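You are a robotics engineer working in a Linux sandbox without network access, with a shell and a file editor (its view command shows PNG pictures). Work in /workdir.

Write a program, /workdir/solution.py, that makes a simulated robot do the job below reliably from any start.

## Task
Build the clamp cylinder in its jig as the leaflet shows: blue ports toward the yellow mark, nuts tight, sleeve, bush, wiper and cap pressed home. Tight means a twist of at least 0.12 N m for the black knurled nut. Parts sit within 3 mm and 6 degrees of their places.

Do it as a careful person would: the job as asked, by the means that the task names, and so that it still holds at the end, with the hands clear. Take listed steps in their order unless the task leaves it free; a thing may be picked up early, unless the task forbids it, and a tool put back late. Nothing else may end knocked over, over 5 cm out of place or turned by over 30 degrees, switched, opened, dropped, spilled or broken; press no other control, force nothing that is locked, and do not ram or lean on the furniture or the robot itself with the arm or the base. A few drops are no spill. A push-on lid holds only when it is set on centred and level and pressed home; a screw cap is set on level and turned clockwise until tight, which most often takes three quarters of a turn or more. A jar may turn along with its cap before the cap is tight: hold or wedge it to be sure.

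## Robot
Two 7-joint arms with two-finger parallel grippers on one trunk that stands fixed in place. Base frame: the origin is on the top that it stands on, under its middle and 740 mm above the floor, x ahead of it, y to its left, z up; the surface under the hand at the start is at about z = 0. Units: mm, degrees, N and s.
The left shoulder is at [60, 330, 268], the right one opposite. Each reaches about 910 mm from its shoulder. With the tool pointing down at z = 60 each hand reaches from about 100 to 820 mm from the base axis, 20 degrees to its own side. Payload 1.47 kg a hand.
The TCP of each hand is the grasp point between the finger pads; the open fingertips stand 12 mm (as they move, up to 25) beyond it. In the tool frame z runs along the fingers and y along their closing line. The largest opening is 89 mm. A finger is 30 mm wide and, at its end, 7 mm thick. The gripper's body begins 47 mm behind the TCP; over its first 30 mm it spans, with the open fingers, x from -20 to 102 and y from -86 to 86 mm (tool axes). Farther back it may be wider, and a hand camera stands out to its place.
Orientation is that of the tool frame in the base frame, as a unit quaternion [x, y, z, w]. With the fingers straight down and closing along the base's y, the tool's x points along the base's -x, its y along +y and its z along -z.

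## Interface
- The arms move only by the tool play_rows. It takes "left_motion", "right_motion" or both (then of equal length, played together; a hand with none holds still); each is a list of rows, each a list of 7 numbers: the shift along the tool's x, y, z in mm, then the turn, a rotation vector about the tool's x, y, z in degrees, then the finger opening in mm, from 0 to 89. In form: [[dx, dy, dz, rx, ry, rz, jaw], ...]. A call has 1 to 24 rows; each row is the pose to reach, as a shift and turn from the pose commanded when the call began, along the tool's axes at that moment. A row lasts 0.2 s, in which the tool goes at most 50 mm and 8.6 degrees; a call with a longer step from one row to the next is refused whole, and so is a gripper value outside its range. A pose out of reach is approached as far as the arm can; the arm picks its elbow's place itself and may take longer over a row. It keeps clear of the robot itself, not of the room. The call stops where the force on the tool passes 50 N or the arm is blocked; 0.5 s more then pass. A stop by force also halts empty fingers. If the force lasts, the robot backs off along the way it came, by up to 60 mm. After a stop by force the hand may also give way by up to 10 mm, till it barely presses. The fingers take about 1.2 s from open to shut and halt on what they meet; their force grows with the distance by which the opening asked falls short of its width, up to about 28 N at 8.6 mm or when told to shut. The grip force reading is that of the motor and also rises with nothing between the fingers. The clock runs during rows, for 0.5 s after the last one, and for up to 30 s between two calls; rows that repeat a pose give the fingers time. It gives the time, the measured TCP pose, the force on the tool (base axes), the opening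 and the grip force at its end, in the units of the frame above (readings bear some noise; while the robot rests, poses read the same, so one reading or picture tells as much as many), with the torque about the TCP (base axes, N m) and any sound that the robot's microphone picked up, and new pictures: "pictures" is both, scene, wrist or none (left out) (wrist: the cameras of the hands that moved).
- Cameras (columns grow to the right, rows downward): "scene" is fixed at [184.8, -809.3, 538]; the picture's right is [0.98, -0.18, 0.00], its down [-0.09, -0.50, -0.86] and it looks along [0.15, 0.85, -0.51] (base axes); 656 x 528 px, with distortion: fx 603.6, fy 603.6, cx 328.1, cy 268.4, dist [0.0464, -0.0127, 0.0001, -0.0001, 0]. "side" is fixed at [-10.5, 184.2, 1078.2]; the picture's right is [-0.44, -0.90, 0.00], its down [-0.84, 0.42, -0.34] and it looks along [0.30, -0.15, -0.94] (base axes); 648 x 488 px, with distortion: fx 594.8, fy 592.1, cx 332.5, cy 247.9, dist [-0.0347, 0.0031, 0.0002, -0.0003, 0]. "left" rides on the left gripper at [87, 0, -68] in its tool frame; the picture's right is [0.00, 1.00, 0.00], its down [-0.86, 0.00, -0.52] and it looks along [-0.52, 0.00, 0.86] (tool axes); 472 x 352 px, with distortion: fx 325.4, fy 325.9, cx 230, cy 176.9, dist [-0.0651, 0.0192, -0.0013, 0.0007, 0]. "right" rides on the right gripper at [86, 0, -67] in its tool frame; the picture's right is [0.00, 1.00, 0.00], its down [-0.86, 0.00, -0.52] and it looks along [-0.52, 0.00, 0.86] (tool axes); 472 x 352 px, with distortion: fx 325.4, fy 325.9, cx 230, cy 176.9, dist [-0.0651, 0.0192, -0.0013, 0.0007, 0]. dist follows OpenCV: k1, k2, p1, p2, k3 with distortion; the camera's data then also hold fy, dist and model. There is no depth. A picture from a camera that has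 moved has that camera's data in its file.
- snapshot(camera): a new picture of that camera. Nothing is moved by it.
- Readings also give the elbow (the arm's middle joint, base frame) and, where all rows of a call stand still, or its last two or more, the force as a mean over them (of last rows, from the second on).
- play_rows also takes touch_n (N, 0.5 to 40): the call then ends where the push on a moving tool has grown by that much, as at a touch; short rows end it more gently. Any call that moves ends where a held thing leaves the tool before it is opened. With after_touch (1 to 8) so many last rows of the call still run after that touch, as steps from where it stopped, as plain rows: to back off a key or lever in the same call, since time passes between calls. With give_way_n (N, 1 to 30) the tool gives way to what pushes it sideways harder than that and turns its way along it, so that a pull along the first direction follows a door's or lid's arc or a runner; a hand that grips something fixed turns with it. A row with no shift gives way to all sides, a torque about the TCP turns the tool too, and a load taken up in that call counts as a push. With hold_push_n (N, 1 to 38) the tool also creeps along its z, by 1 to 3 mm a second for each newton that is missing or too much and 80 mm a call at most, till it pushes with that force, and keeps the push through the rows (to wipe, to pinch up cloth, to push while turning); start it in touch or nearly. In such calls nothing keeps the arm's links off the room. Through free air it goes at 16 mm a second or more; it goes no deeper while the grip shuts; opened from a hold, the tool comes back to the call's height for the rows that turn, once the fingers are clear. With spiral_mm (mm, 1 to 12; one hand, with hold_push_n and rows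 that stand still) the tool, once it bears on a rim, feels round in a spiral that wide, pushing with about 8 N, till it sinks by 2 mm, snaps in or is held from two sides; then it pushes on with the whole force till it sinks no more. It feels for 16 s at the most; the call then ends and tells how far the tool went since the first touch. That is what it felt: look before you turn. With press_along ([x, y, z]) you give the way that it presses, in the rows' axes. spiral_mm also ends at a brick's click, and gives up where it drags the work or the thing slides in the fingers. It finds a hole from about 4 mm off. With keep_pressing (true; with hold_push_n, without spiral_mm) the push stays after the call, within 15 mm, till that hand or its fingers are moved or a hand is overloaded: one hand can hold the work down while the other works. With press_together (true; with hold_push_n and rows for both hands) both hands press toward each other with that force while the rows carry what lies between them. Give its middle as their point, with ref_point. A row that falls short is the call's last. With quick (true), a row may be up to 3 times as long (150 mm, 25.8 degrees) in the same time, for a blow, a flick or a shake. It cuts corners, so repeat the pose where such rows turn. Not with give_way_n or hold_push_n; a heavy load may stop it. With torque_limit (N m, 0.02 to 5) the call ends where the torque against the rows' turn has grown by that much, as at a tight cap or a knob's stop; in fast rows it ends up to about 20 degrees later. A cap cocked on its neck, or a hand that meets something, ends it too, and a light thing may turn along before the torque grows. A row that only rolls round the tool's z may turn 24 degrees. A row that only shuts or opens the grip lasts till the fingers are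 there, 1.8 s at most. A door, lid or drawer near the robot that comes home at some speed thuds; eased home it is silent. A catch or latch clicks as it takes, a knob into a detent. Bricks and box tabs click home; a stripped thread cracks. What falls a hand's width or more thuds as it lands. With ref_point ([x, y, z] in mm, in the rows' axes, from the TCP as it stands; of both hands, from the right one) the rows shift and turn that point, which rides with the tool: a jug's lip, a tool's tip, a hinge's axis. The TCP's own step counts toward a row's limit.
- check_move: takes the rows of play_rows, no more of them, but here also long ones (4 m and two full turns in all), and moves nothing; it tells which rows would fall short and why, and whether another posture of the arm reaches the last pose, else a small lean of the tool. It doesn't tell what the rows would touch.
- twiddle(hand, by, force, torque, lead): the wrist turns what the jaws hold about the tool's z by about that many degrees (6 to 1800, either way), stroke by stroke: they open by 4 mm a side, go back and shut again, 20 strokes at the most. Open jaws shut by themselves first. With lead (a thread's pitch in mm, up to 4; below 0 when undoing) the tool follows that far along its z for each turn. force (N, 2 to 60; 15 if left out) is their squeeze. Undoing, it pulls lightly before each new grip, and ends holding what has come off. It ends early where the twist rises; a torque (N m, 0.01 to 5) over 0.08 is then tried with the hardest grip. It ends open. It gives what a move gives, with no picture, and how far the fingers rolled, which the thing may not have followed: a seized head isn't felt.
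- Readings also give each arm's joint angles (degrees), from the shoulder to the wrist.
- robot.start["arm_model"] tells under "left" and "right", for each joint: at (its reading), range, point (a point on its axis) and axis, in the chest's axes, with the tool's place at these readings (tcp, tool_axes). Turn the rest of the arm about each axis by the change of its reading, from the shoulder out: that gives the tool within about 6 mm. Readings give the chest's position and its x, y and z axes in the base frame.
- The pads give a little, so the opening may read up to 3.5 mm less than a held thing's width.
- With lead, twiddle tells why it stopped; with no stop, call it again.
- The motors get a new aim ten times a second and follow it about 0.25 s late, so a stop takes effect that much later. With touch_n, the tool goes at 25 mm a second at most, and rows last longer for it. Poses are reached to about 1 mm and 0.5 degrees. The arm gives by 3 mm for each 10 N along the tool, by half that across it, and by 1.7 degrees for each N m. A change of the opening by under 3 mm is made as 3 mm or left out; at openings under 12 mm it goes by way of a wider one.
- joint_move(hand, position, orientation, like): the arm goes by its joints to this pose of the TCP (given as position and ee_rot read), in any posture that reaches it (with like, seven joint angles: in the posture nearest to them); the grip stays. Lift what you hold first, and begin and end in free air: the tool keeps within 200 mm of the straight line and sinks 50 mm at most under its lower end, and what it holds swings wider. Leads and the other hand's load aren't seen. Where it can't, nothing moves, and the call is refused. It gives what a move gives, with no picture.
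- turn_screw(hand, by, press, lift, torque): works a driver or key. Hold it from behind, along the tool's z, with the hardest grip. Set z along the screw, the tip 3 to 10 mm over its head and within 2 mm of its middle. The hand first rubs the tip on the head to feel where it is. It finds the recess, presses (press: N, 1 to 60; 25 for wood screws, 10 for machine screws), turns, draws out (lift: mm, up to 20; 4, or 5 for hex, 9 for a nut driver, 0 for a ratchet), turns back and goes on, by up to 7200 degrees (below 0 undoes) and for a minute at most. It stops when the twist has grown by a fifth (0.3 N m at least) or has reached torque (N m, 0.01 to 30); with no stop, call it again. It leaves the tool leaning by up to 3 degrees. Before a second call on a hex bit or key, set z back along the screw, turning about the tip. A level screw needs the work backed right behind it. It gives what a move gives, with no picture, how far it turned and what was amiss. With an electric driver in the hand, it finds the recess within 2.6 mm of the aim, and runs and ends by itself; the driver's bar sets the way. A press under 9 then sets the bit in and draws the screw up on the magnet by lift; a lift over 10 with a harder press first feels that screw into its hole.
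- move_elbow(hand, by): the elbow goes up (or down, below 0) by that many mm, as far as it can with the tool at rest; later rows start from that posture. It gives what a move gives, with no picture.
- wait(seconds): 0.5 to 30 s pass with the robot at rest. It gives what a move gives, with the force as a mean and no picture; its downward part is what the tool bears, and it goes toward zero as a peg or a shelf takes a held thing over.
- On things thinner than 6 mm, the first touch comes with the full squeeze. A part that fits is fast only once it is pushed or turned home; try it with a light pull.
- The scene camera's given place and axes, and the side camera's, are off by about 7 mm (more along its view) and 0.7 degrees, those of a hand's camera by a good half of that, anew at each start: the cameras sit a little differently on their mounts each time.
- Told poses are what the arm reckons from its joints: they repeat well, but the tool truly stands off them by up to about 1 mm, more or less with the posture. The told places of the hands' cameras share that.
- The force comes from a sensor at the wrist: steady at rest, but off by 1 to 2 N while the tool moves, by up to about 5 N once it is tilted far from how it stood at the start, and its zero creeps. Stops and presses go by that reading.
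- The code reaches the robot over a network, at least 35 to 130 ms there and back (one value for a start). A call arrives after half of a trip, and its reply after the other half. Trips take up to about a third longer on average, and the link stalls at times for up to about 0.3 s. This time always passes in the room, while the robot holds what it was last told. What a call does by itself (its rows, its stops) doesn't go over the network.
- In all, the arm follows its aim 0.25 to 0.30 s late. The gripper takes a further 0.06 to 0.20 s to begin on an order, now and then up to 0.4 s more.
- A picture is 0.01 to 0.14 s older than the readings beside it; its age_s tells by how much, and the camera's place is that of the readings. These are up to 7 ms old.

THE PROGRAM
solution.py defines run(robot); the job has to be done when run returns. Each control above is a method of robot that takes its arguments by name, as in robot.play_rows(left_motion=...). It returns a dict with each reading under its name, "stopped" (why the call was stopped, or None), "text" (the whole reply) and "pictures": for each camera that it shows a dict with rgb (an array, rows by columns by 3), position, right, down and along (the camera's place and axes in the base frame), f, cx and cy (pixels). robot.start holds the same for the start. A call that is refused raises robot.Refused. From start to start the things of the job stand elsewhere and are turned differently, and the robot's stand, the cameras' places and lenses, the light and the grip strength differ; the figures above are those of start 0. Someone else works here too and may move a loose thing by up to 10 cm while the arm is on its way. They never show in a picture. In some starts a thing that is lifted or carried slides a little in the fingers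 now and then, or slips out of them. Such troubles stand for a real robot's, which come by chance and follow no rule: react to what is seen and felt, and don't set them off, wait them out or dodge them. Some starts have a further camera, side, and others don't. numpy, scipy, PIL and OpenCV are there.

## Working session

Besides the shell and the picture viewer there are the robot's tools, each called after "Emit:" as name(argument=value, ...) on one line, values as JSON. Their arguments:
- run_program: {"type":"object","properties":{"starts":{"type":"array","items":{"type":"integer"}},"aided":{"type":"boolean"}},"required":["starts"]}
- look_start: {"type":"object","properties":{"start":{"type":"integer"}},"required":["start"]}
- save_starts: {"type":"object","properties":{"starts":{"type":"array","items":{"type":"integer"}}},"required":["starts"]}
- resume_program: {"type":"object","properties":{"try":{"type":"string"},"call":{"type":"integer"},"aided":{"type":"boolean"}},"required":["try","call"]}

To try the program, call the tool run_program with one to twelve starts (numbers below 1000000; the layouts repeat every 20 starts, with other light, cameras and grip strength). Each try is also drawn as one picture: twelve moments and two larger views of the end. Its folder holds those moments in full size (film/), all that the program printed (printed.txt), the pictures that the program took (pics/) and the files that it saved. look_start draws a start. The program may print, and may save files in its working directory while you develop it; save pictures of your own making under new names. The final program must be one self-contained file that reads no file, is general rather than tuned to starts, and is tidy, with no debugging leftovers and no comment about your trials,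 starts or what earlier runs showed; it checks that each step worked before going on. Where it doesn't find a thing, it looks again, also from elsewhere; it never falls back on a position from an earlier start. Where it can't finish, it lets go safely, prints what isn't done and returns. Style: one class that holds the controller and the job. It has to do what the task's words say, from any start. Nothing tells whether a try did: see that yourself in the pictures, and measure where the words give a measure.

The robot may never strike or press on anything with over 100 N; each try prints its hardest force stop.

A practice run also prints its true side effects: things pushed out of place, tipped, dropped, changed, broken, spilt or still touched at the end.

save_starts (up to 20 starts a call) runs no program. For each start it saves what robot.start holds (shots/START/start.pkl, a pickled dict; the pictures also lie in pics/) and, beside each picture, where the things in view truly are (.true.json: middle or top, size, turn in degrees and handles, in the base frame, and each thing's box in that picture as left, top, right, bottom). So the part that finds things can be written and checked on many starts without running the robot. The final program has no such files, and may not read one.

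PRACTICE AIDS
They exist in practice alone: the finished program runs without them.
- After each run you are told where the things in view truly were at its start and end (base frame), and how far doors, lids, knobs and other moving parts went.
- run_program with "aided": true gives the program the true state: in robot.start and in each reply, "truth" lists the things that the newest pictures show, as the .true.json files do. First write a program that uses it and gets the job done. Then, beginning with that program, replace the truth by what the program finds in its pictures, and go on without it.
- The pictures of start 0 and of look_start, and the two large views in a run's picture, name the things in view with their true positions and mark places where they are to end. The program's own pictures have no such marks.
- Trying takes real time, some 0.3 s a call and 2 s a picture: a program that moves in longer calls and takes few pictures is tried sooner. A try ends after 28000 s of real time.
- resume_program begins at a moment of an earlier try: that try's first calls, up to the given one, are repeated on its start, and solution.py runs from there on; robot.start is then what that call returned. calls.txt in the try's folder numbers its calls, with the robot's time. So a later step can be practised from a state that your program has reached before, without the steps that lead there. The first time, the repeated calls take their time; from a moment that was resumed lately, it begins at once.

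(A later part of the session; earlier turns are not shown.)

```bash
cd /workdir && sed -n 1745,2338p solution.py
```

```text
        return [Record(name=step.name, position=self.on_jig(*corner) + UP * (step.foot + PARTS[step.name].height / 2),
                       axes=turn_z(self.jig.yaw + 180), corner=corner) for corner in corners]

    def seen_by(self, hand, point):
        """A point of the jig as that hand finds it."""
        return point + self.jig_by[hand] - self.jig.middle

    def ways_to_seat(self, held, step, without=None):
        """The ways to let go of the held part over its place in the cylinder."""
        releases = []
        for seat in self.free_seats(step):
            if PARTS[step.name].period:
                frames = [seat.axes @ held.axes.T]
            else:
                frames = [frame for end in ((1, -1) if held.either_end else (1,))
                          for frame in frames_for(held, end, self.jig.yaw + np.arange(0, 360, 15))]
            for release in list_releases(held, frames, seat.position, self.obstacles(without), step.drops,
                                         SNUG if held is self.held else TIGHT):
                release.seat = seat
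                releases.append(release)
        return releases

    def spot_costs(self, name, lie, near, without=None):
        """How ill each bare point of the bench suits a part: it wants room round it, and both hands near."""
        kind, solids = PARTS[name], self.obstacles(without)[1:]
        room = np.minimum(distances(self.bare, solids).min(1), np.linalg.norm(self.bare - self.jig.middle, axis=1) - 90)
        room = room - max(kind.radius, 0 if lie else kind.height / 2)
        shoulders = np.array([self.arms[hand].point[0] for hand in HANDS])
        spans = np.linalg.norm(self.bare[:, None] - shoulders, axis=2)
        costs = (np.maximum(75 - room, 0) / 20 + np.linalg.norm(self.bare - near, axis=1) / 400
                 + np.maximum(spans.max(1) - 620, 0) / 150 + np.maximum(300 - spans.min(1), 0) / 50)
        return np.where(room < 15, np.inf, costs)

    def ways_to_drag(self, part):
        """The ways to draw a part that lies on the bench itself to a better place nearby."""
        paths = self.bare - at_height(part.position, 0)
        costs = self.spot_costs(part.name, lie_of(part.axes), part.position, part)
        costs[(np.linalg.norm(paths, axis=1) > 170) | (np.linalg.norm(paths, axis=1) < 30)] = np.inf
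        sectors, drags = np.degrees(np.arctan2(paths[:, 1], paths[:, 0])) // 10, []
        for sector in np.unique(sectors[np.isfinite(costs)]) if lowest_point(part) < 5 else ():
            best = np.where(sectors == sector, costs, np.inf).argmin()
            for drag in list_drags(part, paths[best], self.obstacles(part)):
                drag.cost += costs[best]
                drags.append(drag)
        return drags

    def ways_aside(self, held, lie, near, without=None):
        """The ways to set the held part down with that lie on a free piece of the bench."""
        kind, costs = PARTS[held.name], self.spot_costs(held.name, lie, near, without)
        places, releases = [], []
        for _ in range(4):
            spot = self.bare[costs.argmin()]
            places.append((spot + UP * (kind.height / 2 if lie else kind.radius), costs.min()))
            costs[np.linalg.norm(self.bare - spot, axis=1) < 70] = np.inf
        if kind.is_ring and lie < 0:  # only up on its bar can it be taken at a slant, to be turned over
            places = [(np.array([x, y, (low + high) / 2]), 0) for x, y, *_, low, high in self.first_places[held.name]]
        for middle, cost in places:
            for release in list_releases(held, frames_for(held, lie, range(0, 360, 30)), middle,
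                                         self.obstacles(without), (0, 2, 5, 8, 11),
                                         SNUG if held is self.held else TIGHT):
                release.cost += cost
                releases.append(release)
        return releases

    def in_reach(self, hand, stations, without=None):
        """The stations that the hand reaches, each with its posture and whole cost, the best first."""
        if not stations:
            return []
        costs, postures = reach_costs(self.arms[hand], stations, self.things(without))
        options = [Record(**{**vars(station), "hand": hand, "posture": posture, "cost": station.cost + cost})
                   for station, cost, posture in zip(stations, costs, postures) if np.isfinite(station.cost + cost)]
        return sorted(options, key=lambda option: option.cost)

    def choose_grasp(self, part, onward, spare=False):
        """The best grasp of a part from which `onward(held)` has a way to go on; None if there is none."""
        distinct = {}
        for grasp in list_grasps(part, self.furniture.floors, self.obstacles(part), spare):
            distinct.setdefault((grasp.yaw, grasp.lean, grasp.aside), grasp)
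        grasps = [grasp for hand in HANDS for grasp in self.in_reach(hand, list(distinct.values()), part)]
        for grasp in grasps:
            grasp.cost += self.doubt(grasp.hand, grasp.posture)
            grasp.cost += sum(0.7 * (hand == grasp.hand) + 3 * (abs(wrap(yaw - grasp.yaw)) < 20 and lean == grasp.lean)
                              for hand, yaw, lean in part.failures)
        best, least, onward_costs = None, np.inf, {}
        round_and_upright = abs(part.axes[2, 2]) > 0.99 and not PARTS[part.name].period
        for grasp in sorted(grasps, key=lambda grasp: grasp.cost):
            if best and grasp.cost > least - min(onward_costs.values()) + 1:
                break
            key = (grasp.hand, grasp.lean, grasp.aside, 0 if round_and_upright else grasp.yaw)
            if key not in onward_costs:
                held = held_as(part, grasp.position, grasp.axes, grasp.closed)
                onward_costs[key] = min([release.cost + self.doubt(grasp.hand, release.posture)
                                         for release in self.in_reach(grasp.hand, onward(held), part)] + [np.inf])
            if grasp.cost + onward_costs[key] < least:
                best, least = grasp, grasp.cost + onward_costs[key]
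        return best

    # ------------------------------------------------------------ picking and setting down

    def lose_sight_of(self, part):
        """Looks for a part that isn't where it was."""
        self.loose.remove(part)
        self.look_for(part)
        for other in self.loose:
            if other.name == part.name and apart(other.position, part.position) < 8:
                other.failures = part.failures

    def pick(self, part, grasp):
        """Takes a part, measuring it again on the way down; tells whether the hand holds it."""
        hand, point = grasp.hand, grip_point(part)
        near = max(40, max(solid[7] for solid in solids_of(part)) + 20 - point[2] + grasp.depth)
        lengthwise = 0 if lie_of(part.axes) and not is_askew(part) else 2
        planned_yaw, planned_rise = grasp.yaw - bearing(part.axes[:, lengthwise]), math.asin(0.999 * part.axes[2, 2])
        part.failures.append((hand, grasp.yaw, grasp.lean))
        for height in (near + 55, near):
            position, axes = grasp_pose(part, grasp)
            if height > near and grasp.lean < -20:
                view = self.look_at(point, 220, [hand], (0, -15, 15))
            elif height > near or grasp.lean < -20:
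                if not self.come_down(hand, position + UP * height, axes, grasp.posture):
                    return False
                view = self.look(hand)
            else:
                self.jaw[hand] = grasp.opening
                self.move(hand, position + UP * height, axes, step=20)
                view = self.look(hand)
            if view and not self.measure(part, view, grasp.lean < -20 and height == near):
                self.lose_sight_of(part)
                return False
            yaw, grasp.yaw = grasp.yaw, planned_yaw + bearing(part.axes[:, lengthwise])
            if (np.linalg.norm(grip_point(part) - point) > 6 or abs(wrap(grasp.yaw - yaw)) > 20
                    or abs(math.asin(0.999 * part.axes[2, 2]) - planned_rise) > 0.15):
                part.failures.pop()
                return False
        position, axes = grasp_pose(part, grasp)
        self.grip(hand, grasp.opening)
        self.move(hand, position + UP * 25, axes, step=10)
        swing = finger_reach(grasp.closed) - finger_reach(grasp.opening)
        self.feel(hand, position - UP * grasp.flat * (swing + 4), 3.0 if grasp.flat else 5.0)
        if self.pose(hand)[0][2] - position[2] > (0 if grasp.flat else 2.5):
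            return False
        if grasp.flat:
            self.move(hand, self.pose(hand)[0] + UP * (0.3 + swing / 2))
        _, width, _, squeeze = grip_for(part)
        self.grip(hand, squeeze)
        self.move(hand)
        if not (squeeze + 0.5 if part.name == "gasket" else width - 6) < self.opening(hand) < grasp.width + 2.5:
            self.grip(hand, grasp.opening + 6)
            return False
        self.held = held_as(part, *self.pose(hand), self.opening(hand))
        self.held.position[1] = 0
        vars(self.held).update(hand=hand, oriented=part.oriented, came_from=part.position, lie=lie_of(part.axes))
        self.loose.remove(part)
        self.held.first_seen = self.see_held()
        self.shift(hand, UP * 15, step=8)
        return True

    def see_held(self):
        """The pose in which the hand's camera sees a cover that hangs along the fingers; None for any other part."""
        held = self.held
        if not PARTS[held.name].period or held.axes[2, 2] > -0.8:
            return None
        guess = getattr(held, "first_seen", None) or held
        found = fit([in_tool_frame(self.look(held.hand))], outlines_of(held.name, 1), guess.position, guess.axes,
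                    (2, 0.5, 3, 1, 3, 3), (14, 7, 3, 2))
        return found if found.match > 0.45 else None

    def follow_slide(self):
        """Takes account of how far the held part has slid in the fingers since it was gripped."""
        held, before = self.held, self.held.first_seen
        now = before and self.see_held()
        if now:
            turn = Rotation.from_matrix(now.axes @ before.axes.T)
            if np.linalg.norm(now.position - before.position) > 3 or turn.magnitude() > 0.045:
                held.position, held.axes = held.position + now.position - before.position, turn.as_matrix() @ held.axes
                held.first_seen = now

    def lost_part(self):
        """Gives the part that has left the fingers, at the place where it did."""
        held, self.held = self.held, None
        position, axes = self.pose(held.hand)
        return loose_part(held.name, position + axes @ held.position, axes @ held.axes)

    def let_go(self, opening):
        """Opens the hand; gives the part at the place where it was let go."""
        held, part = self.held, self.lost_part()
        part.either_end, part.oriented = held.either_end, held.oriented
        self.grip(held.hand, opening)
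        self.move(held.hand)
        return part

    def put_aside(self):
        """Sets the held part down on the bench."""
        held, hand = self.held, self.held.hand
        for lie in next_lies(held.name, held.lie):
            release = self.go_over(self.in_reach(hand, self.ways_aside(held, lie, held.came_from)), lambda _: 20)
            if release:
                break
        else:
            raise Unfinished(f"no free place was found for the {held.name}")
        self.feel(hand, release.position - UP * 1.5, 3.0)
        part = self.let_go(release.opening)
        part.position, part.axes = laid_down(part, self.furniture.floors)
        self.loose.append(part)
        self.shift(hand, UP * 20, step=10)

    def grasp_to_move(self, part):
        grasps = (self.choose_grasp(part, lambda held: self.ways_aside(held, lie, part.position, part), spare=True)
                  for lie in next_lies(part.name, lie_of(part.axes)))
        return next(filter(None, grasps), None)

    def move_aside(self, part):
        """Moves a loose part to a free place; tells whether there was a way to try it."""
        grasp = self.grasp_to_move(part)
        try:
            if grasp and self.pick(part, grasp):
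                self.put_aside()
        except Lost:
            self.look_for(self.lost_part())
        return grasp is not None

    def free_up(self, part):
        """Moves a neighbour that keeps the hand off a part; tells whether there was one."""
        for other in sorted(self.loose, key=lambda other: apart(other.position, part.position)):
            if other is not part and apart(other.position, part.position) < 150:
                self.loose.remove(other)
                helps = self.grasp_to_move(part)
                self.loose.append(other)
                if helps and self.move_aside(other):
                    return True
        return False

    def is_still_there(self, part):
        """Takes another look at a loose part, and looks for it if it has gone."""
        view = self.look_closer(part)
        if view and not self.measure(part, view):
            self.lose_sight_of(part)
        return part in self.loose

    def drag(self, part):
        """Draws a part that no grasp fits out into the open."""
        drags = self.ways_to_drag(part)
        drag = self.go_over([drag for hand in HANDS for drag in self.in_reach(hand, drags, part)], lambda _: 130)
        if drag is None:
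            return
        self.grip(drag.hand, 0)
        self.move(drag.hand, drag.position + UP * 45, step=20)
        self.feel(drag.hand, drag.position - UP, 3.0)
        self.shift(drag.hand, drag.path - UP * 0.5, step=5, touch_n=12)
        self.shift(drag.hand, UP * 40, step=10)
        part.position = part.position + drag.path / 2
        self.lose_sight_of(part)

    def shielded(self, part):
        """Whether the cylinder would cover a loose part, or leave no easy way to take it."""
        if distances(self.jig.middle, solids_of(part)).min() < 62:
            return True
        if part.name == "end cover" or apart(part.position, self.jig.middle) > 200:
            return False
        fixed = self.furniture.floors + self.furniture.solids + self.arm_bases()
        built = prism(self.jig.middle, self.jig.yaw, 29, 29, 2, 0, 159)
        grasps = list_grasps(part, self.furniture.floors, fixed + [built])
        return not any(option.cost < 3 for hand in HANDS for option in self.in_reach(hand, grasps[:150], part))

    def clear_jig(self):
        """Takes away the parts that lie on the jig or so near that the cylinder would shield them."""
        judged = {}
        for _ in range(24):
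            judged.update({part: self.shielded(part) for part in self.loose if part not in judged})
            in_the_way = sorted((part for part in self.loose if judged[part] and len(part.failures) < 4),
                                key=lambda part: (len(part.failures), -part.position[2]))
            if not any(map(self.move_aside, in_the_way)) and not any(map(self.free_up, in_the_way)):
< truncated lines 273-288 >
... held: self.ways_to_seat(held, step, part))
            if part not in self.loose:
                return False
            if grasp:
                return self.pick(part, grasp)
        if not any(map(self.move_aside, parts)) and not any(map(self.free_up, parts)):
            parts[0].failures.append(NO_GRASP)
            if self.is_still_there(parts[0]):
                self.drag(parts[0])
        return False

    # ------------------------------------------------------------ putting parts in

    def lower(self, hand, goal, slack):
        """Lowers the held part, feeling round for the way where it is held up; gives how far above the goal it ends."""
        across = self.aim[hand][1][:, 1]
        ahead = np.cross(across, UP)
        centre, lowest, tries = np.array(goal), np.inf, 0
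        target = centre
        while tries < len(FEELS):
            rest = self.force(hand)
            self.feel(hand, target)
            left = self.pose(hand)[0][2] - goal[2]
            if left < slack:
                break
            if left < lowest - 3:
                centre, lowest, tries = target, left, 0
            push = at_height(self.force(hand) - rest, 0)
            if np.linalg.norm(push) > 2 and tries < 4:
                target = target + 0.7 * unit(push)
            else:
                target = centre + FEELS[tries][0] * ahead + FEELS[tries][1] * across
            tries += 1
            self.shift(hand, UP * 3)
            self.move(hand, at_height(target, self.aim[hand][0][2]))
        return left

    def insert(self, step):
        """Puts the held part into its place and lets go; gives its seat, or None where it had to be put aside."""
        held, hand = self.held, self.held.hand
        rise = step.entry - step.foot
        release = self.go_over(self.in_reach(hand, self.ways_to_seat(held, step)), lambda way: rise + 22 - way.drop)
        if release is None:
            return self.put_aside()
        if (release.axes @ held.axes)[2, 2] < 0:
            held.axes, held.lie = held.axes @ FLIP, -held.lie
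        self.follow_slide()
        seat = release.seat
        axes = squared(release.axes, held, seat)
        home = self.seen_by(hand, seat.position) - axes @ held.position
        self.move(hand, home + UP * (rise + 5), axes, step=10)
        self.move(hand)
        rest = self.force(hand)
        left = self.lower(hand, home + UP * (release.drop - 2 * (release.drop == 0)), step.slack)
        # Only one end of a nut catches on the thread; the other slides down without bearing on it.
        wrong_end = step.name == "nut" and held.either_end and left < 2.3 and self.force(hand)[2] - rest[2] < 1.6
        if left >= step.slack or wrong_end:
            self.feel(hand, at_height(self.aim[hand][0], home[2] + rise + 5), 15.0, 6.0)
            if wrong_end:
                held.axes, held.lie, held.either_end = held.axes @ FLIP, -held.lie, False
            held.oriented = False
            return self.put_aside()
        self.let_go(release.opening)
        self.shift(hand, UP * 12, step=6)
        return seat

    def sight(self, step, seat):
        """The pose of a part in the cylinder; None where it shows there from no side."""
        sides = list(self.jig.yaw + np.arange(0, 360, 90))
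        leans = (-15, 0, -25) if seat.name == "gasket" else (-35, -25, -15, 0)  # from low down the boss hides a gasket
        for attempt in range(3):
            view = None
            if PARTS[seat.name].period and attempt == 0:
                view = self.look_at(seat.position, 230, leans=leans, yaws=self.jig.yaw + np.arange(-45, 46, 15))
            view = view or self.look_at(seat.position, 230, leans=leans, yaws=sides)
            if view is None:
                break
            found = find_seated(view, step, self.seen_by(view.camera, seat.position), seat.axes)
            if found:
                return found
            sides.remove(min(sides, key=lambda yaw: abs(wrap(yaw - bearing(seat.position - view.origin)))))
        return None

    def nudge(self, ring, seat, attempt):
        """Frees a ring that hangs askew on a boss by pushing its low side in with the slanted fingertips.

        On the rod's taller hub that side is also lifted, so that the other slips off, and then pressed down.
        """
        low, kind, is_gasket = bearing(ring.axes[:, 2]), PARTS[seat.name], seat.name == "gasket"
        level, poses = max(2.5 - attempt, 0) if is_gasket else -1.5, []
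        for azimuth in self.jig.yaw + np.arange(0, 360, 90):
            corner = seat.position + (kind.radius + 6) * heading(azimuth) + UP * level
            poses += [(corner - axes @ [edge, 0, finger_reach(0)], axes, 0, (wrap(azimuth - low) / 25) ** 2)
                      for axes, edge in ((tool_axes(azimuth + 180, -30), -15), (tool_axes(azimuth, 30), 15))]
        station = self.station(poses)
        hand, inward = station.hand, -unit(at_height(station.position - seat.position, 0))
        self.feel(hand, station.position, 3.0)
        self.feel(hand, self.aim[hand][0] + 8.5 * inward, 2.0, 1.5)
        if not is_gasket:
            self.feel(hand, self.aim[hand][0] + 0.5 * inward + 6.5 * UP, 6.0, 1.5)
        self.shift(hand, -5 * inward, step=2.5)
        self.shift(hand, UP * 14, step=7)
        if not is_gasket:
            self.feel(hand, station.position + 10.5 * inward + 20 * UP, 3.0)
            self.feel(hand, station.position + 10.5 * inward + 7 * UP, 3.0, 2.0)
        self.shift(hand, UP * 15, step=8)

    def sits(self, step, seat):
        """Looks at a part that has gone into the cylinder and levels it; tells whether it is in its place."""
        self.built.append(seat)
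        for attempt in range(5):
            found = self.sight(step, seat)
            if found is None:
                self.unseen = seat
                self.look_for(seat)
                is_elsewhere, self.unseen = not self.missing()[seat.name], None
                if is_elsewhere:
                    self.built.remove(seat)
                else:
                    self.doubts.append(f"the {seat.name} was not seen in its place")
                return not is_elsewhere
            if found.amiss:
                self.built.remove(seat)
                self.loose.append(loose_part(seat.name, found.position, found.axes))
                if step.name == "nut" and found.position[2] < NUT_CAUGHT:
                    self.loose[-1].axes, self.loose[-1].either_end = found.axes @ FLIP, False
                return False
            if found.tilt < 5 or step.pressed:
                return True
            self.nudge(found, seat, attempt)
        self.doubts.append(f"the {seat.name} did not lie flat")
        return True

    def seat_below(self, step, part):
        """The free seat over which a part has left the fingers, if there is one."""
        seats = [seat for seat in self.free_seats(step) if apart(seat.position, part.position) < 12]
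        return seats[0] if seats and part.name == step.name else None

    # ------------------------------------------------------------ pressing and screwing

    def station(self, poses):
        """Brings whichever hand suits best over one of the (position, axes, opening, cost) poses; gives that one."""
        options = []
        for hand in HANDS:
            stations = [Record(position=self.seen_by(hand, position), axes=axes, opening=opening,
                               cost=cost + 0.5 * (hand in self.parked)) for position, axes, opening, cost in poses]
            for station in stations:
                gap = clearance(GRIPPER_BODY, station.position[None], station.axes[None], self.obstacles())
                station.cost += crowding(gap)[0]
            options += self.in_reach(hand, stations)
        option = self.go_over(options, lambda option: max(30, 195 - option.position[2]))
        if option is None:
            raise Unfinished("the cylinder could not be reached")
        self.grip(option.hand, option.opening)
        return option

    def push_down(self, hand, force):
        """Presses straight down for a moment, giving way to the sides."""
        axes = self.aim[hand][1]
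        self.call("play_rows", **{f"{hand}_motion": [[0, 0, 0, 0, 0, 0, self.jaw[hand]]] * 8}, hold_push_n=force,
                  press_along=(axes.T @ -UP).tolist(), give_way_n=1)

    def press_home(self, step, may_be_home):
        """Presses a part down with the fingertips; tells whether it has snapped in, now or as it was set on."""
        top, snaps = self.on_jig(0, 0, step.foot + PARTS[step.name].height + 1.2), self.snaps
        if step.name == "sleeve":
            frames = [tool_axes(self.jig.yaw + turn, -35) for turn in range(45, 360, 90)]
            poses = [(top - axes @ [14, 0, finger_reach(13.5) - 1], axes, 13.5, 0) for axes in frames]
        else:
            opening = 0 if step.name == "cap" else 14
            poses = [(top + UP * finger_reach(opening), tool_axes(self.jig.yaw + turn), opening, 0)
                     for turn in range(0, 360, 90)]
        for _ in range(3):
            station = self.station(poses)
            hand = station.hand
            self.feel(hand, station.position + UP * 6, 3.0)
            self.feel(hand, station.position - UP * 4, 3.0, 1.5)
            for force in (10, 18, 26) if may_be_home else (10, 18, 26, 34):
                if self.snaps == snaps:
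                    self.push_down(hand, force)
            self.aim[hand] = self.pose(hand)
            self.shift(hand, UP * 14, step=5)
            self.aim[hand] = self.pose(hand)
            self.grip(hand, station.opening + 10)
            self.feel(hand, self.aim[hand][0] + UP * 20, 6.0, 5.0)
            if self.snaps > snaps or may_be_home:
                return True
        return False

    def over_nut(self, nut, height):
        """Brings open fingers down round a nut whose middle is at that height; gives the hand."""
        tangent = bearing(nut.position - self.jig.middle)
        position = at_height(nut.position, height + 21)
        station = self.station([(position, tool_axes(tangent + turn), 22, 0) for turn in (0, 180)])
        if not self.feel(station.hand, station.position):
            raise Unfinished("the fingers did not get round a nut")
        return station.hand

    def roll(self, hand, angle, **options):
        """Rolls the tool clockwise, following the thread."""
        position, axes = self.aim[hand]
        shares = np.arange(1, math.ceil(abs(angle) / 23.9) + 1) / math.ceil(abs(angle) / 23.9)
        return self.play(hand, [(position, axes @ turn_z(angle * share)) for share in shares], **options)

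    def run_down(self, nut):
        """Spins a nut down until it nearly bears on the cover."""
        hand = self.over_nut(nut, NUT_CAUGHT)
        self.roll(hand, -60)
        stroke = ([[0, 0, 0, 0, 0, 0, 13]] + [[0, 0, k / 15, 0, 0, 24 * k, 13] for k in (1, 2, 3, 4, 5, 5)]
                  + [[0, 0, 1 / 3, 0, 0, 24 * k, 21] for k in (5, 4, 3, 2, 1, 0)])
        for _ in range(17):
            if self.call("play_rows", **{f"{hand}_motion": stroke}, torque_limit=0.08)["stopped"]:
                break
        self.aim[hand] = self.pose(hand)
        self.grip(hand, 22)
        self.shift(hand, UP * 25, step=10)

    def tighten(self, nut):
        """Turns a nut until the twist is well over what is asked; gives how far it still went."""
        hand, rolled = self.over_nut(nut, nut.position[2] + 0.5), 0
        for _ in range(5):
            reply = self.call("twiddle", hand=hand, by=540, force=15, torque=TIGHT_TWIST + 0.08, lead=1)
            rolled += reply.get("fingers rolled", 0)
            if "torque asked for" in str(reply["stopped"]):
                break
        else:
            slipped_at = re.search(r"at about ([\d.]+) N m", str(reply["stopped"]))
            if not slipped_at or float(slipped_at[1]) < TIGHT_TWIST + 0.02:
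                raise Unfinished("a nut did not get tight")
        self.aim[hand] = self.pose(hand)
        self.grip(hand, 22)
        self.shift(hand, UP * 25, step=10)
        return rolled

    def tighten_all(self):
        """Tightens the nuts crosswise, and goes round again as long as one of them gives."""
        nuts = [part for corner in TIE_RODS for part in self.built if part.corner == tuple(corner)]
        for _ in range(3):
            if max([self.tighten(nut) for nut in nuts]) < 40:
                return

    # ------------------------------------------------------------ the job

    def install(self, step):
        for _ in range(24):
            snaps = self.snaps
            try:
                seat = self.fetch(step) and self.insert(step)
            except Lost:
                part = self.lost_part()
                seat = self.seat_below(step, part) or self.look_for(part)
            if not (seat and self.sits(step, seat)):
                continue
            if not step.pressed or self.press_home(step, self.snaps > snaps):
                break
            if step.name != "wiper":
                raise Unfinished(f"the {step.name} did not snap home")
            # The wiper's faces look alike, but it snaps in only one way up.
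            self.built.remove(seat)
            self.loose.append(loose_part(seat.name, seat.position, seat.axes @ FLIP))
        else:
            raise Unfinished(f"the {step.name} could not be put in")
        if step.name == "nut":
            self.run_down(self.built[-1])
            if [part.name for part in self.built].count("nut") == 4:
                self.tighten_all()

    def build(self):
        self.take_stock()
        self.clear_jig()
        for step in STEPS:
            self.install(step)
            self.done += 1

    def let_go_safely(self):
        """Sets down what a hand still holds, if need be where it came from."""
        try:
            self.put_aside()
        except Unfinished:
            held, hand = self.held, self.held.hand
            axes = self.aim[hand][1]
            self.rise(hand)
            self.move(hand, at_height(held.came_from - axes @ held.position, self.aim[hand][0][2]))
            self.feel(hand, at_height(self.aim[hand][0], 0))
            self.let_go(held.width + 10)

    def run(self):
        """Does the job, leaves the hands clear of it, and tells what is not done."""
        try:
            self.build()
        except Exception as reason:  # whatever it was, the hands still have to let go and clear off
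            print(f"Stopped: {reason}. Not done: {', '.join(step.name for step in STEPS[self.done:])}.")
        try:
            if self.held:
                self.let_go_safely()
        except Lost:
            print(f"The {self.lost_part().name} slipped out of the fingers.")
        for hand in HANDS:
            self.park(hand)
        for doubt in self.doubts:
            print(f"In doubt: {doubt}.")
        if self.done == len(STEPS):
            print("The cylinder is built.")


def run(robot):
    CylinderBuilder(robot).run()
```

```bash
cd /workdir && ls runs | grep -E "start(3|23|43|63|83|103|123|143|203|223)$"; cat tmp/full.py; echo ----; cat devaid.py | head -120; echo; for r in $(ls -d runs/*start123); do echo $r; grep -n -i "bush" $r/printed.txt | head -30; done
```

```text
008_start3
038_start23
053_start43
054_start43
059_start63
062_start83
063_start23
065_start123
066_start203
067_start223
def run(robot):
    b=Dev(Counter(robot))
    guarded(b,b.run)
    s=robot.snapshot(camera='scene')
----
import pickle, time, sys, traceback, os
np.set_printoptions(precision=1,suppress=True,linewidth=200)
class _P(pickle.Pickler):
    def reducer_override(self,o):
        if isinstance(o,SimpleNamespace):
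            d=dict(vars(o))
            if 'image' in d:
                d['scale']=max(1,d['image'].max()/255); d['image']=cv2.imencode('.png',(d['image']/d['scale']).round().astype(np.uint8),[cv2.IMWRITE_PNG_COMPRESSION,1])[1]; d.pop('blocked',None)
            return (SimpleNamespace,(),d)
        return NotImplemented
def dump(name,obj):
    with open(name+'.pkl','wb') as f: _P(f).dump(obj)
def undump(path):
    made=[]
    def mk():
        made.append(Record()); return made[-1]
    class U(pickle.Unpickler):
        def find_class(self,m,n): return mk if n=='SimpleNamespace' else super().find_class(m,n)
    o=U(open(path,'rb')).load()
    for v in made:
        if hasattr(v,'image'):
            v.image=v.image.astype(np.float32) if v.image.ndim==3 else cv2.imdecode(v.image,1).astype(np.float32)*np.float32(v.scale)
            if not hasattr(v,'blocked'): v.blocked=finger_mask(v)
    return o
def L(*a):
    with open('log.txt','a') as f: print(*a,file=f)
def show(b,h,tag=''):
    l=b.state; p,R=b.pose(h)
    L('   ',tag,'t',l['time'],p,'e',(p-b.aim[h][0]).round(1),'F',l[h+'_force'],'T',l[h+'_ft_torque'],'w',l[h+'_grip_width'],(l['stopped'] or '')[:60])
class Counter:
    """counts robot calls"""
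    def __init__(s,r,n=0): s._r=r; s.n=n; s.start=r.start; s.Refused=r.Refused
    def __getattr__(s,k):
        f=getattr(s._r,k)
        def g(**a):
            s.n+=1
            try: return f(**a)
            except s.Refused as e:
                L('      REFUSED',k,str(e)[:110]); raise
        return g
TNAME={'end cover':'end cover','piston rod':'piston rod','black gasket':'gasket','blue piston seal':'blue seal','white guide ring':'white ring','dark piston plate':'piston plate','cylinder barrel':'barrel','rod cover':'rod cover','brass cushion sleeve':'sleeve','bronze rod bush':'bush','green wiper ring':'wiper','red thread cap':'cap','black knurled nut':'nut'}
def brief(a):
    if isinstance(a,SimpleNamespace):
        if hasattr(a,'image'): return f'view{getattr(a,"k","")}'
        if hasattr(a,'lean'): return f'grasp({getattr(a,"hand","")} yaw{a.yaw:.0f} lean{a.lean} aside{a.aside} d{a.depth:.1f} o{a.opening} c{a.cost:.1f})'
        if hasattr(a,'name') and hasattr(a,'position'): return f'{a.name}@{a.position} z{a.axes[:,2].round(2).tolist()}'
        if hasattr(a,'name'): return a.name
        return '{'+' '.join(f'{k}={brief(v)}' for k,v in vars(a).items() if k not in('axes','posture','seat','views'))+'}'
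    if callable(a): return 'fn'
    if isinstance(a,(list,tuple)): return '['+','.join(map(brief,a[:4]))+']'
    if isinstance(a,(float,np.floating)): return f'{a:.2f}'
    if isinstance(a,np.ndarray) and a.size>7: return 'arr'
    return str(a)
QUIET={'call','pose','force','opening','play','move','shift','grip','posture','carried','high_over','rise','view_of','look','on_jig','arm_bases','things','obstacles','missing','seat','ways_to_seat','ways_aside','in_reach','arm_model','joint_move','swing','still_held','build','roll','doubt','go_over','grasp_to_move','shielded','run','free_seats','seen_by','see_held','lost_part','seat_below','spot_costs','ways_to_drag'}
LAST={}
def _spy(name,f):
    def g(*a,**k):
        r=f(*a,**k); LAST[name]=(a,r); return r
    return g
refit=_spy('refit',refit); shows_in_place=_spy('shows',shows_in_place)
class Dev(CylinderBuilder):
    stack=[]; nview=0; keep=True; cpu=0
    def call(s,control,**k):
        try: r=super().call(control,**k)
        except Lost:
            L('      LOST',s.state['time'],control,s.state['stopped'],s.held.name,s.pose(s.held.hand)[0],s.opening(s.held.hand),s.state.get('heard')); raise
        if r.get('heard'): L('      HEARD',r['time'],r.get('heard'))
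        if r.get('stopped') and 'as much as was asked' not in r['stopped'] : L('      STOPPED',r['time'],control,r['stopped'][:100])
        return r
    def look(s,camera):
        r=s.robot.snapshot(camera=camera); v=s.view_of(r['pictures'][camera],camera)
        v.truth=r.get('truth'); v.tag='/'.join(s.stack); v.time=s.state['time']; v.k=Dev.nview; Dev.nview+=1
        v.step=len(s.built); s.last_view=v
        if s.keep and 'survey' not in s.stack:
            os.makedirs('v',exist_ok=True)
            dump(f'v/{v.k:03d}',dict(view=v,held=s.held,loose=[Record(**{**vars(p),'views':[]}) for p in s.loose],built=s.built,jig=s.jig,jig_by=s.jig_by,floors=s.furniture.floors))
            T=''
            if v.truth and s.jig:
                T=' '.join(f"{TNAME.get(t['name'],t['name'])[:7]}{(np.array(t['centre'])-s.jig.middle).round(1).tolist()}t{t['tilt']:.0f}" for t in v.truth if apart(t['centre'],s.jig.middle)<45 and (t['centre'][2]>100 or s.built and TNAME.get(t['name'])==s.built[-1].name))
            L('  '*len(s.stack)+f'look {v.k} {camera}',T)
        return v
    def cp(s,name):
        d={k:v for k,v in vars(s).items() if k not in('robot','views','last_view')}
        d['state']={k:v for k,v in d['state'].items() if k!='pictures'}
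        dump(f'cp_{s.robot.n}',d); L('CP',name,'call',s.robot.n,'t',s.state['time'])
        if not os.path.exists('views.pkl'): dump('views',s.views)
    def build(s):
        try: return super().build()
        except Exception as e:
            L(traceback.format_exc())
            if not isinstance(e,Unfinished): print('CRASH',traceback.format_exc().splitlines()[-3:])
            raise
    def clear_jig(s):
        s.cp('clear'); return super().clear_jig()
    def install(s,step):
        s.cp(step.name); return super().install(step)
def _wrap(name):
    f=getattr(Dev,name)
    def g(s,*a,**k):
        quiet='survey' in s.stack or name in('come_down','park','feel','measure','follow_slide','sight','let_go','lower','look_at','push_down')
        ind='  '*len(s.stack)
        if not quiet: L(f'{ind}{name}({", ".join(map(brief,a))}) t{s.state["time"]:.0f}')
        if name=='follow_slide': s.nom=s.held.position.copy(),s.held.axes.copy()
        s.stack.append(name); c=time.process_time()
        try: r=f(s,*a,**k)
        finally: s.stack.pop()
        if name=='feel': show(s,a[0],ind+f'feel->{r} to {a[1]}')
        elif name=='measure':
            T=[t for t in (a[1].truth or []) if TNAME.get(t['name'])==a[0].name]; e=min([a[0].position-t['centre'] for t in T]+[np.full(3,99.)],key=np.linalg.norm)
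            L(ind+'measure',r,brief(a[0]),f'm{LAST["refit"][1].match:.2f} n{LAST["refit"][1].seen} err',e)
        elif name=='sight':
            T=[t for t in s.last_view.truth or [] if TNAME.get(t['name'])==a[1].name]; t=min(T,key=lambda t:np.linalg.norm(t['centre']-a[1].position),default=None)
            L(ind+'SIGHT',a[1].name,'v',s.last_view.k,' | '.join(f'm{F.match:.2f} t{F.tilt:.0f} {F.position-a[1].position}' for F in [LAST['shows'][0][1]]+[r]*(r is not None and r is not LAST['shows'][0][1])),'true',t and (t['centre']-a[1].position),t and t['tilt'],'->',r and (r.amiss,round(r.tilt)))
        elif name=='follow_slide':
            h=s.held; L(ind+'SLIDE',h.name,'w',h.width,s.opening(h.hand),(h.position-s.nom[0]),Rotation.from_matrix(h.axes@s.nom[1].T).as_rotvec(degrees=True))
        elif name=='come_down' and not r: L(ind+'come_down FAILED',a[0],a[1])
        elif not quiet and (r is not None): L(f'{ind}{name} -> {brief(r)} cpu{time.process_time()-c:.1f}')
        return r
    setattr(Dev,name,g)
for _n,_f in list(vars(CylinderBuilder).items()):

runs/065_start123
1:Stopped: the bush could not be put in. Not done: bush, wiper, cap.
```

```bash
cd /workdir && sed -n 1,38p solution.py && sed -n 1000,1320p solution.py
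```

```text
"""Builds the clamp cylinder in its jig, in the order of the leaflet.

Lengths are in mm, angles in degrees, forces in N, all in the robot's base frame.
"""
import itertools
import math
import re
from types import SimpleNamespace

import cv2
import numpy as np
from scipy import ndimage
from scipy.optimize import least_squares
from scipy.spatial.transform import Rotation

HANDS = ("left", "right")
UP = np.array([0.0, 0.0, 1.0])
FLIP = np.diag([1.0, -1.0, -1.0])  # turns a part end over end
OPEN = 89.0
WOOD = np.array([165.0, 125.0, 80.0])  # pictures are balanced so that the bench has this colour
CAMERA_PLACE = np.array([87.0, 0.0, -68.0])  # in the tool frame
CAMERA_AIM = np.array([-0.46, 0.0, 0.888])  # a line of sight that passes clear of the fingers

# Contrasts: weights on red, green and blue that rise from outside a shape to inside it.
DARKER, GREYER, PALER = (-0.33, -0.33, -0.33), (-0.485, 0.0, 1.0), (-1.3, 0.0, 1.3)

BENCH = (-60, -900), (950, 900)  # two corners of the area in which parts are looked for
JIG_TOP = 10.0
TRAY_TOP = 18.0


class Record(SimpleNamespace):
    """Named values, compared by identity."""

    __eq__, __ne__, __hash__ = object.__eq__, object.__ne__, object.__hash__


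# ---------------------------------------------------------------- geometry


# ---------------------------------------------------------------- planning grips
#
# The hand always comes down and goes up vertically, so only its lowest pose has to be clear.

ROOMY = 6.0  # more clearance than this is of no further use
TIGHT = 1.5  # the least clearance to plan with
SNUG = 0.2  # the least clearance to feel the way with, where nothing else is left
LEANS = (0, 15, -15, 30, -30, -40, 50)
NO_GRASP = (None, 0, 0)  # among a part's failures (hand, yaw, lean): no grasp was found

# How each part is held: the height of the pads' middle on it, its width there,
# how far the fingertips may reach beyond, and the opening that is asked for.
GRIPS = {
    "end cover": (95, 68, 14, 58),
    "gasket": (2, 52, 7.5, 26),
    "piston rod": (97, 12, 12, 0),
    "blue seal": (3, 39, 5.5, 31),
    "white ring": (3, 39, 5.5, 30),
    "piston plate": (3, 38, 5.5, 29),
    "sleeve": (7, 20, 5, 11),
    "barrel": (51, 47, 5, 38),
    "rod cover": (19, 58, 6.5, 49),
    "nut": (10, 16, 6.5, 7),
    "bush": (18, 26, 4, 17),
    "wiper": (5, 23, 3.5, 14),
    "cap": (10, 16, 5, 7),
}
OTHER_GRIPS = {  # for parts that lie (0) or stand on their heads (-1)
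    ("piston rod", 0): (70, 12, 8, 0),
    ("rod cover", -1): (14, 58, 6.5, 49),
    ("bush", -1): (14, 26, 4, 17),
    ("cap", -1): (5, 16, 4, 7),
    ("nut", -1): (5, 16, 4, 7),
}


def shell(xs, ys, zs, gap):
    """Points on the faces of a box."""
    steps = [np.linspace(low, high, math.ceil(abs(high - low) / gap) + 1) for low, high in (xs, ys, zs)]
    points = box(*steps)
    return points[np.any((points == points.min(0)) | (points == points.max(0)), axis=1)]


GRIPPER_BODY = np.vstack([shell((-24, 32), (-56, 56), (-75, -45), 9), shell((-36, 36), (-56, 56), (-150, -75), 12),
                          shell((-61, -36), (-40, 40), (-126, -79), 12), shell((36, 70), (-19, 19), (-120, -76), 9),
                          shell((70, 115), (-19, 19), (-115, -63), 9),
                          *(circle(50, z, 20) for z in range(-165, -290, -20))])


def gripper_points(opening):
    """Points on the outside of the hand, in the tool frame."""
    pad, tip = opening / 2, finger_reach(opening)
    knuckle = 55 + 34 * opening / OPEN
    finger = [shell((-15, 15), (pad, pad + 8.2), (tip - 24, tip), 5),
              shell((-15, 15), (pad + 1.8, pad + 8.2), (tip - 60, tip - 24), 6),
              shell((-9, 9), (pad + 8.2, pad + 14.3), (tip - 36, tip - 12), 6.2)]
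    for share in np.linspace(0, 1, 7):
        outer, level = pad + 16 + share * (knuckle - pad - 16), (tip - 36) * (1 - share) - 48 * share
        finger.append(box(np.linspace(-17, 17, 5), np.linspace(pad + 8, outer, 4), [level]))
    finger = np.vstack(finger + [shell((-17, 17), (50, knuckle), (-90, -48), 11)])
    return np.vstack([finger, finger * [1, -1, 1], GRIPPER_BODY])


def clearance(points, positions, frames, solids, most=ROOMY):
    """How far the points stay off the solids in each pose; a gap above a solid counts threefold."""
    result = np.full(len(positions), most, np.float32)
    cloud = points.astype(np.float32) @ frames.transpose(0, 2, 1).astype(np.float32)
    cloud = (cloud + positions[:, None].astype(np.float32)).reshape(-1, 3)
    owner = np.repeat(np.arange(len(positions)), len(points))
    near = distances(positions, solids).min(0) < np.linalg.norm(points, axis=1).max() + most
    for solid in sorted(np.array(solids)[near].tolist(), key=lambda solid: -solid[7]):
        low = cloud[:, 2] < solid[7] + most / 3
        if not low.all():
            cloud, owner = cloud[low], owner[low]
        gaps = np.maximum(distances(cloud, [solid])[:, 0], 3 * (cloud[:, 2] - solid[7]))
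        np.minimum.at(result, owner[gaps < most], gaps[gaps < most])
    return result


def crowding(gaps, least=TIGHT):
    """The cost of working with so little clearance."""
    return np.where(gaps < least, np.inf, ((ROOMY - gaps) / 3) ** 2 + 10 * np.maximum(TIGHT - gaps, 0))


def pinched_rods(cover):
    """The two tie rods by which to take an end cover that lies: the upper ones, or those at its sides."""
    rods = np.array(sorted(TIE_RODS @ cover.axes.T, key=lambda rod: -rod[2]))
    return min((rods[:2], rods[1:3]), key=lambda pair: abs(unit(pair[0] - pair[1])[2]))


def grip_for(part):
    if part.name == "end cover" and not lie_of(part.axes):
        width = round(apart(*pinched_rods(part))) + 5
        return 72, width, 15, width - 10
    return OTHER_GRIPS.get((part.name, lie_of(part.axes)), GRIPS[part.name])


def closing_lines(part, spare):
    """(camera yaw, width) of the ways to close on a part; with `spare`, also rough ones askew."""
    width, kind = grip_for(part)[1], PARTS[part.name]
    if is_askew(part):
        offsets = (0, 20, -20) if spare else (0,)
        return [(bearing(part.axes[:, 2]) + turn + offset, width) for turn in (0, 180) for offset in offsets]
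    if not lie_of(part.axes):
        turns = range(0, 360, 10 if spare and kind.height < 25 else 180)
        return [(bearing(part.axes[:, 2]) + turn, round(np.abs(heading(turn)) @ [width, kind.height, 0]))
                for turn in turns]
    first = bearing(part.axes[:, 0]) + 45 * (part.name == "end cover")
    return [(first + turn, width) for turn in range(0, 360, kind.period or 15)]


def grip_point(part):
    """Where the pads' middle is to be."""
    point = part.position + part.axes[:, 2] * (grip_for(part)[0] - PARTS[part.name].height / 2)
    return point + pinched_rods(part).mean(0) if part.name == "end cover" and not lie_of(part.axes) else point


def grasp_pose(part, grasp):
    """The tool's pose that takes the part, as it lies, with that grasp."""
    axes = tool_axes(grasp.yaw, grasp.lean)
    return grip_point(part) - axes @ [grasp.aside, 0, finger_reach(grasp.closed) - grasp.depth], axes


def list_grasps(part, floors, solids, spare=False):
    """All ways to take a part that keep the hand clear of the solids, the best first."""
    point, (_, usual, deepest, squeeze) = grip_point(part), grip_for(part)
    height = point[2] - ground_under(point, floors)
    flat = height < 5 and not is_askew(part)  # the fingertips have to go right down to the ground
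    asides = (0, 6, -6, 10, -10) + (13, -13) * spare
    grasps = []
    for yaw, width in closing_lines(part, spare):
        closed = squeeze if part.name == "gasket" else width
        for lean, aside in itertools.product([0] if flat else LEANS, asides):
            rise, fall = math.sin(math.radians(lean)), math.cos(math.radians(lean))
            most = min(deepest, (height - 2 - 15 * abs(rise) - aside * rise) / fall)
            cost = abs(lean) / 30 + (aside / 9) ** 2 + (width - usual) / 3
            grasps += [Record(yaw=yaw, lean=lean, aside=aside, depth=depth, width=width, closed=closed, flat=flat,
                              opening=width + 2 * gap, cost=cost + (deepest - depth) / deepest)
                       for depth in {most, min(most, 3.5)} if flat or depth >= 2.5 for gap in (6, 3)]
    for grasp in grasps:
        grasp.position, grasp.axes = grasp_pose(part, grasp)
    for opening, closed in {(grasp.opening, grasp.closed) for grasp in grasps}:
        group = [grasp for grasp in grasps if (grasp.opening, grasp.closed) == (opening, closed)]
        poses = np.array([g.position for g in group]), np.array([g.axes for g in group])
        gaps = np.minimum(clearance(gripper_points(opening), *poses, solids + solids_of(part)),
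                          clearance(gripper_points(closed)[:-len(GRIPPER_BODY)], *poses, solids))
        for grasp, cost in zip(group, crowding(gaps, SNUG if NO_GRASP in part.failures else TIGHT)):
            grasp.cost += cost
    return sorted((grasp for grasp in grasps if np.isfinite(grasp.cost)), key=lambda grasp: grasp.cost)


def held_as(part, position, axes, width):
    """A part as the tool at that pose holds it: in the tool frame."""
    return Record(name=part.name, position=axes.T @ (part.position - position), axes=axes.T @ part.axes,
                  width=width, either_end=part.either_end)


def frames_for(held, direction, yaws):
    """Tool frames that point the held part's axis upward (1), downward (-1) or level (0).

    The closing line stays level, across each of the yaws.
    """
    axis = held.axes[:, 2]
    if abs(axis[1]) > (0.2 if direction else 0.95):
        leans = [] if direction else [0, 15, -15]
    else:
        upright = math.degrees(math.atan2(axis[0], -axis[2]))
        leans = [wrap(upright + turn) for turn in {1: [0], -1: [180], 0: [90, -90]}[direction]]
    return [tool_axes(yaw, lean) for lean in leans if abs(lean) < 105 for yaw in yaws]


def next_lies(name, lie):
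    """The lies in which to set a part down that lay so, the best first: each is a step nearer to its seat."""
    if PARTS[name].is_ring and lie >= 0:
        return [1]
    if lie == 0:
        return [1, 0] if PARTS[name].radius > 20 else [0, 1]
    return [1, 0] if lie > 0 else [0, -1]


def squared(axes, held, seat):
    """The tool axes nearest to the given ones that hold the part square to its seat."""
    if PARTS[held.name].period:
        return seat.axes @ held.axes.T
    return Rotation.align_vectors(UP, axes @ held.axes[:, 2])[0].as_matrix() @ axes


def list_releases(held, frames, middle, solids, drops, least):
    """Ways to let go of the held part over a place, each as low as the hand stays clear, the best first."""
    if not frames:
        return []
    frames = np.array(frames)
    positions = middle - frames @ held.position
    opening = (GRIPS["gasket"][1] if held.name == "gasket" else round(held.width) + 1) + 7
    points = np.vstack([gripper_points(opening), gripper_points(held.width)[:-len(GRIPPER_BODY)]])
    costs = np.array([crowding(clearance(points, positions + UP * drop, frames, solids), least) + drop / 6
                      for drop in drops])
    costs += 1.5 * np.maximum(-frames[:, 2, 0] - 0.5, 0)  # the camera had better not hang low
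    releases = [Record(position=position + UP * drops[k], axes=axes, drop=drops[k], cost=cost[k], opening=opening)
                for position, axes, cost, k in zip(positions, frames, costs.T, costs.argmin(0))]
    return sorted((release for release in releases if np.isfinite(release.cost)), key=lambda r: r.cost)


def list_drags(part, path, solids):
    """Ways to draw a low part that far along the bench, with the shut fingers pressing on its top."""
    kind, fingers = PARTS[part.name], gripper_points(0)
    hull = cylinder(kind.radius * (1.3 if kind.period else 1), -kind.height / 2, kind.height / 2, 12) @ part.axes.T
    shifts = np.linspace(0, 1, 8)[:, None] * path
    gaps = clearance(hull, part.position + shifts, np.array([np.eye(3)] * len(shifts)), solids[1:])
    if gaps.min() < min(gaps[0], 3) - 1 or (lie_of(part.axes) and kind.height > 30):
        return []
    rolling = 0 if lie_of(part.axes) else 2 * np.linalg.norm(np.cross(unit(path), part.axes[:, 2]))
    drags = []
    for turn, lean in itertools.product(range(0, 360, 90), LEANS):
        axes = tool_axes(bearing(path) + turn, lean)
        position = part.position - axes @ [-15 * np.sign(lean), 0, finger_reach(0)]
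        gap = clearance(fingers, position + shifts, np.array([axes] * len(shifts)), solids[1:]).min()
        drags.append(Record(position=position, axes=axes, path=path, cost=crowding(gap) + abs(lean) / 30 + rolling))
    return [drag for drag in drags if np.isfinite(drag.cost)]


HAND_CORNERS = np.vstack([box((-15, 15), (-50, 50), [20]), box((-20, 20), (-85, 85), (-40, -90)),
                          box((-60, 115), (-20, 20), (-65, -120)), box((-36, 36), (-55, 55), [-150])])


def postures_for(arm, positions, frames, seeds=None):
    """Joint angles for each pose, their cost (inf where the robot is in its own way) and the joints' places."""
    angles, costs, joints = inverse_kinematics(arm, positions, frames, seeds)
    hand = HAND_CORNERS @ frames.transpose(0, 2, 1) + positions[:, None]
    wrist = np.concatenate([joints[:, 5:], joints[:, 6:] - 97 * frames[:, None, :, 2]], 1)
    columns = arm.point[0, :2], arm.point[0, :2] * [1, -1]
    for points, column, least in ((hand, columns[0], 72), (hand, columns[1], 135), (wrist, columns[1], 205)):
        spare = np.linalg.norm(points[..., :2] - column, axis=2).min(1) - least
        costs = np.where(spare < 0, np.inf, costs + np.maximum(30 - spare, 0) / 15)
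    stretch = np.linalg.norm(joints[:, 5] - joints[:, 1], axis=1)
    return angles, costs + np.maximum(stretch - 580, 0) / 40 + np.maximum(-30 - angles[:, 5], 0) / 15, joints


def reach_costs(arm, stations, solids):
    """How hard it is for an arm to work at each station and a little above it, and its postures there."""
    positions, frames = np.array([s.position for s in stations]), np.array([s.axes for s in stations])
    angles, costs, joints = postures_for(arm, positions, frames)
    costs = np.maximum(costs, postures_for(arm, positions + UP * 70, frames, angles)[1])
    links = np.concatenate([joints[:, 3:-1] + share * np.diff(joints[:, 3:], axis=1) for share in (0, 0.3, 0.6)], 1)
    gaps = np.maximum(distances(links, solids), links[..., 2:] - np.array(solids)[:, 7]).min((1, 2))
    return np.where(gaps < 62, np.inf, costs), angles


# ---------------------------------------------------------------- the leaflet's steps

def make_step(name, foot, entry, fall=0, least_fall=0, slack=4.5, pressed=False):
    """A part's foot comes to rest at `foot` and first meets the work at `entry`.

    It may slide down the last `fall` mm by itself, where the hand can't follow,
    and counts as gone in where the hand stops less than `slack` above its goal.
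    """
    drops = tuple(range(least_fall, fall + 1, 2))
    return Record(name=name, foot=foot, entry=entry, drops=drops, slack=slack, pressed=pressed)


TIE_ROD_TOP, ROD_TOP = 127, 154
TIGHT_TWIST = 0.12  # N m
NUT_CAUGHT = 128.0  # the middle of a nut that rests on the start of its thread
STEPS = [
    make_step("end cover", 10, 22),
    make_step("gasket", 30, TIE_ROD_TOP, 50),
    make_step("piston rod", 27, TIE_ROD_TOP, slack=10),
    make_step("blue seal", 44, ROD_TOP, 56),
    make_step("white ring", 50, ROD_TOP, 56),
    make_step("piston plate", 56, ROD_TOP, 56),
    make_step("sleeve", 62.5, ROD_TOP, 56, pressed=True),
    make_step("barrel", 34, ROD_TOP, 16),
    make_step("gasket", 90, ROD_TOP, 16),
    make_step("rod cover", 85, ROD_TOP),
    *[make_step("nut", 112, TIE_ROD_TOP, 2, least_fall=2, slack=8)] * 4,
    make_step("bush", 100, ROD_TOP, 30, pressed=True),
    make_step("wiper", 123, ROD_TOP, 16, slack=13, pressed=True),
    make_step("cap", 141, ROD_TOP, 4, slack=6, pressed=True),
]

# Where to try next when a part is held up: toward the camera, and along the closing line.
FEELS = ((1.3, 0), (-1.3, 0), (0, 1.2), (0, -1.2), (2.6, 0), (-2.6, 0), (1.4, 1.4), (-1.4, -1.4), (1.4, -1.4),
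         (-1.4, 1.4), (0, 2.4), (0, -2.4), (3.8, 0), (-3.8, 0))


def find_seated(view, step, home, home_axes):
    """The pose in which the view shows the step's part at or over its place, and whether it is amiss; or None."""
    kind, is_nut = PARTS[step.name], step.name == "nut"

    def best(guesses, spread):
        return max((fit_part([view], step.name, home + shift, axes, spread) for shift, axes in guesses),
                   key=lambda found: found.match)

    rises = (0, NUT_CAUGHT - home[2]) if is_nut else (0,)
    found = best([(UP * rise, home_axes) for rise in rises], (1, 1, 0.7, 1, 1, 2 * bool(kind.period)))
    if kind.is_ring and not step.pressed:
        hangs = [(10, 4.5, 3)] if step.name == "gasket" else [(24, 7, 1.5), (9, 4, 0.5)]
        cocked = best([(UP * rise + off * heading(low), lying(low, tilt - 90))
                       for tilt, rise, off in hangs for low in range(0, 360, 45)], (1.5, 1.5, 1.5, 4, 4, 0))
        found = cocked if cocked.match > found.match + 0.1 and cocked.tilt > 5 else found
    if not shows_in_place(view, found):
        most = min(step.entry - step.foot + 4, view.origin[2] - home[2] - 40)  # seen edge on, any line would fit
        found = best([(UP * rise, home_axes) for rise in np.arange(6, max(most, 7), 4)],
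                     (2, 2, 1.5, 3, 3, 3 * bool(kind.period)))
        is_threaded = found.position[2] - kind.height / 2 < step.entry - 10
        found.amiss = not (step.pressed and is_threaded)  # the press takes it the rest of the way
        return found if shows_in_place(view, found) and (found.match > 0.6 or not found.amiss) else None
    uncaught = is_nut and found.position[2] < (NUT_CAUGHT + home[2]) / 2
    turned_away = kind.period > 0 and shows_mark([view], found, found.axes) is False
    found.amiss = uncaught or turned_away
    return found


class Unfinished(Exception):
    """A step that could not be done."""


class Lost(Exception):
    """The part has left the fingers."""
```

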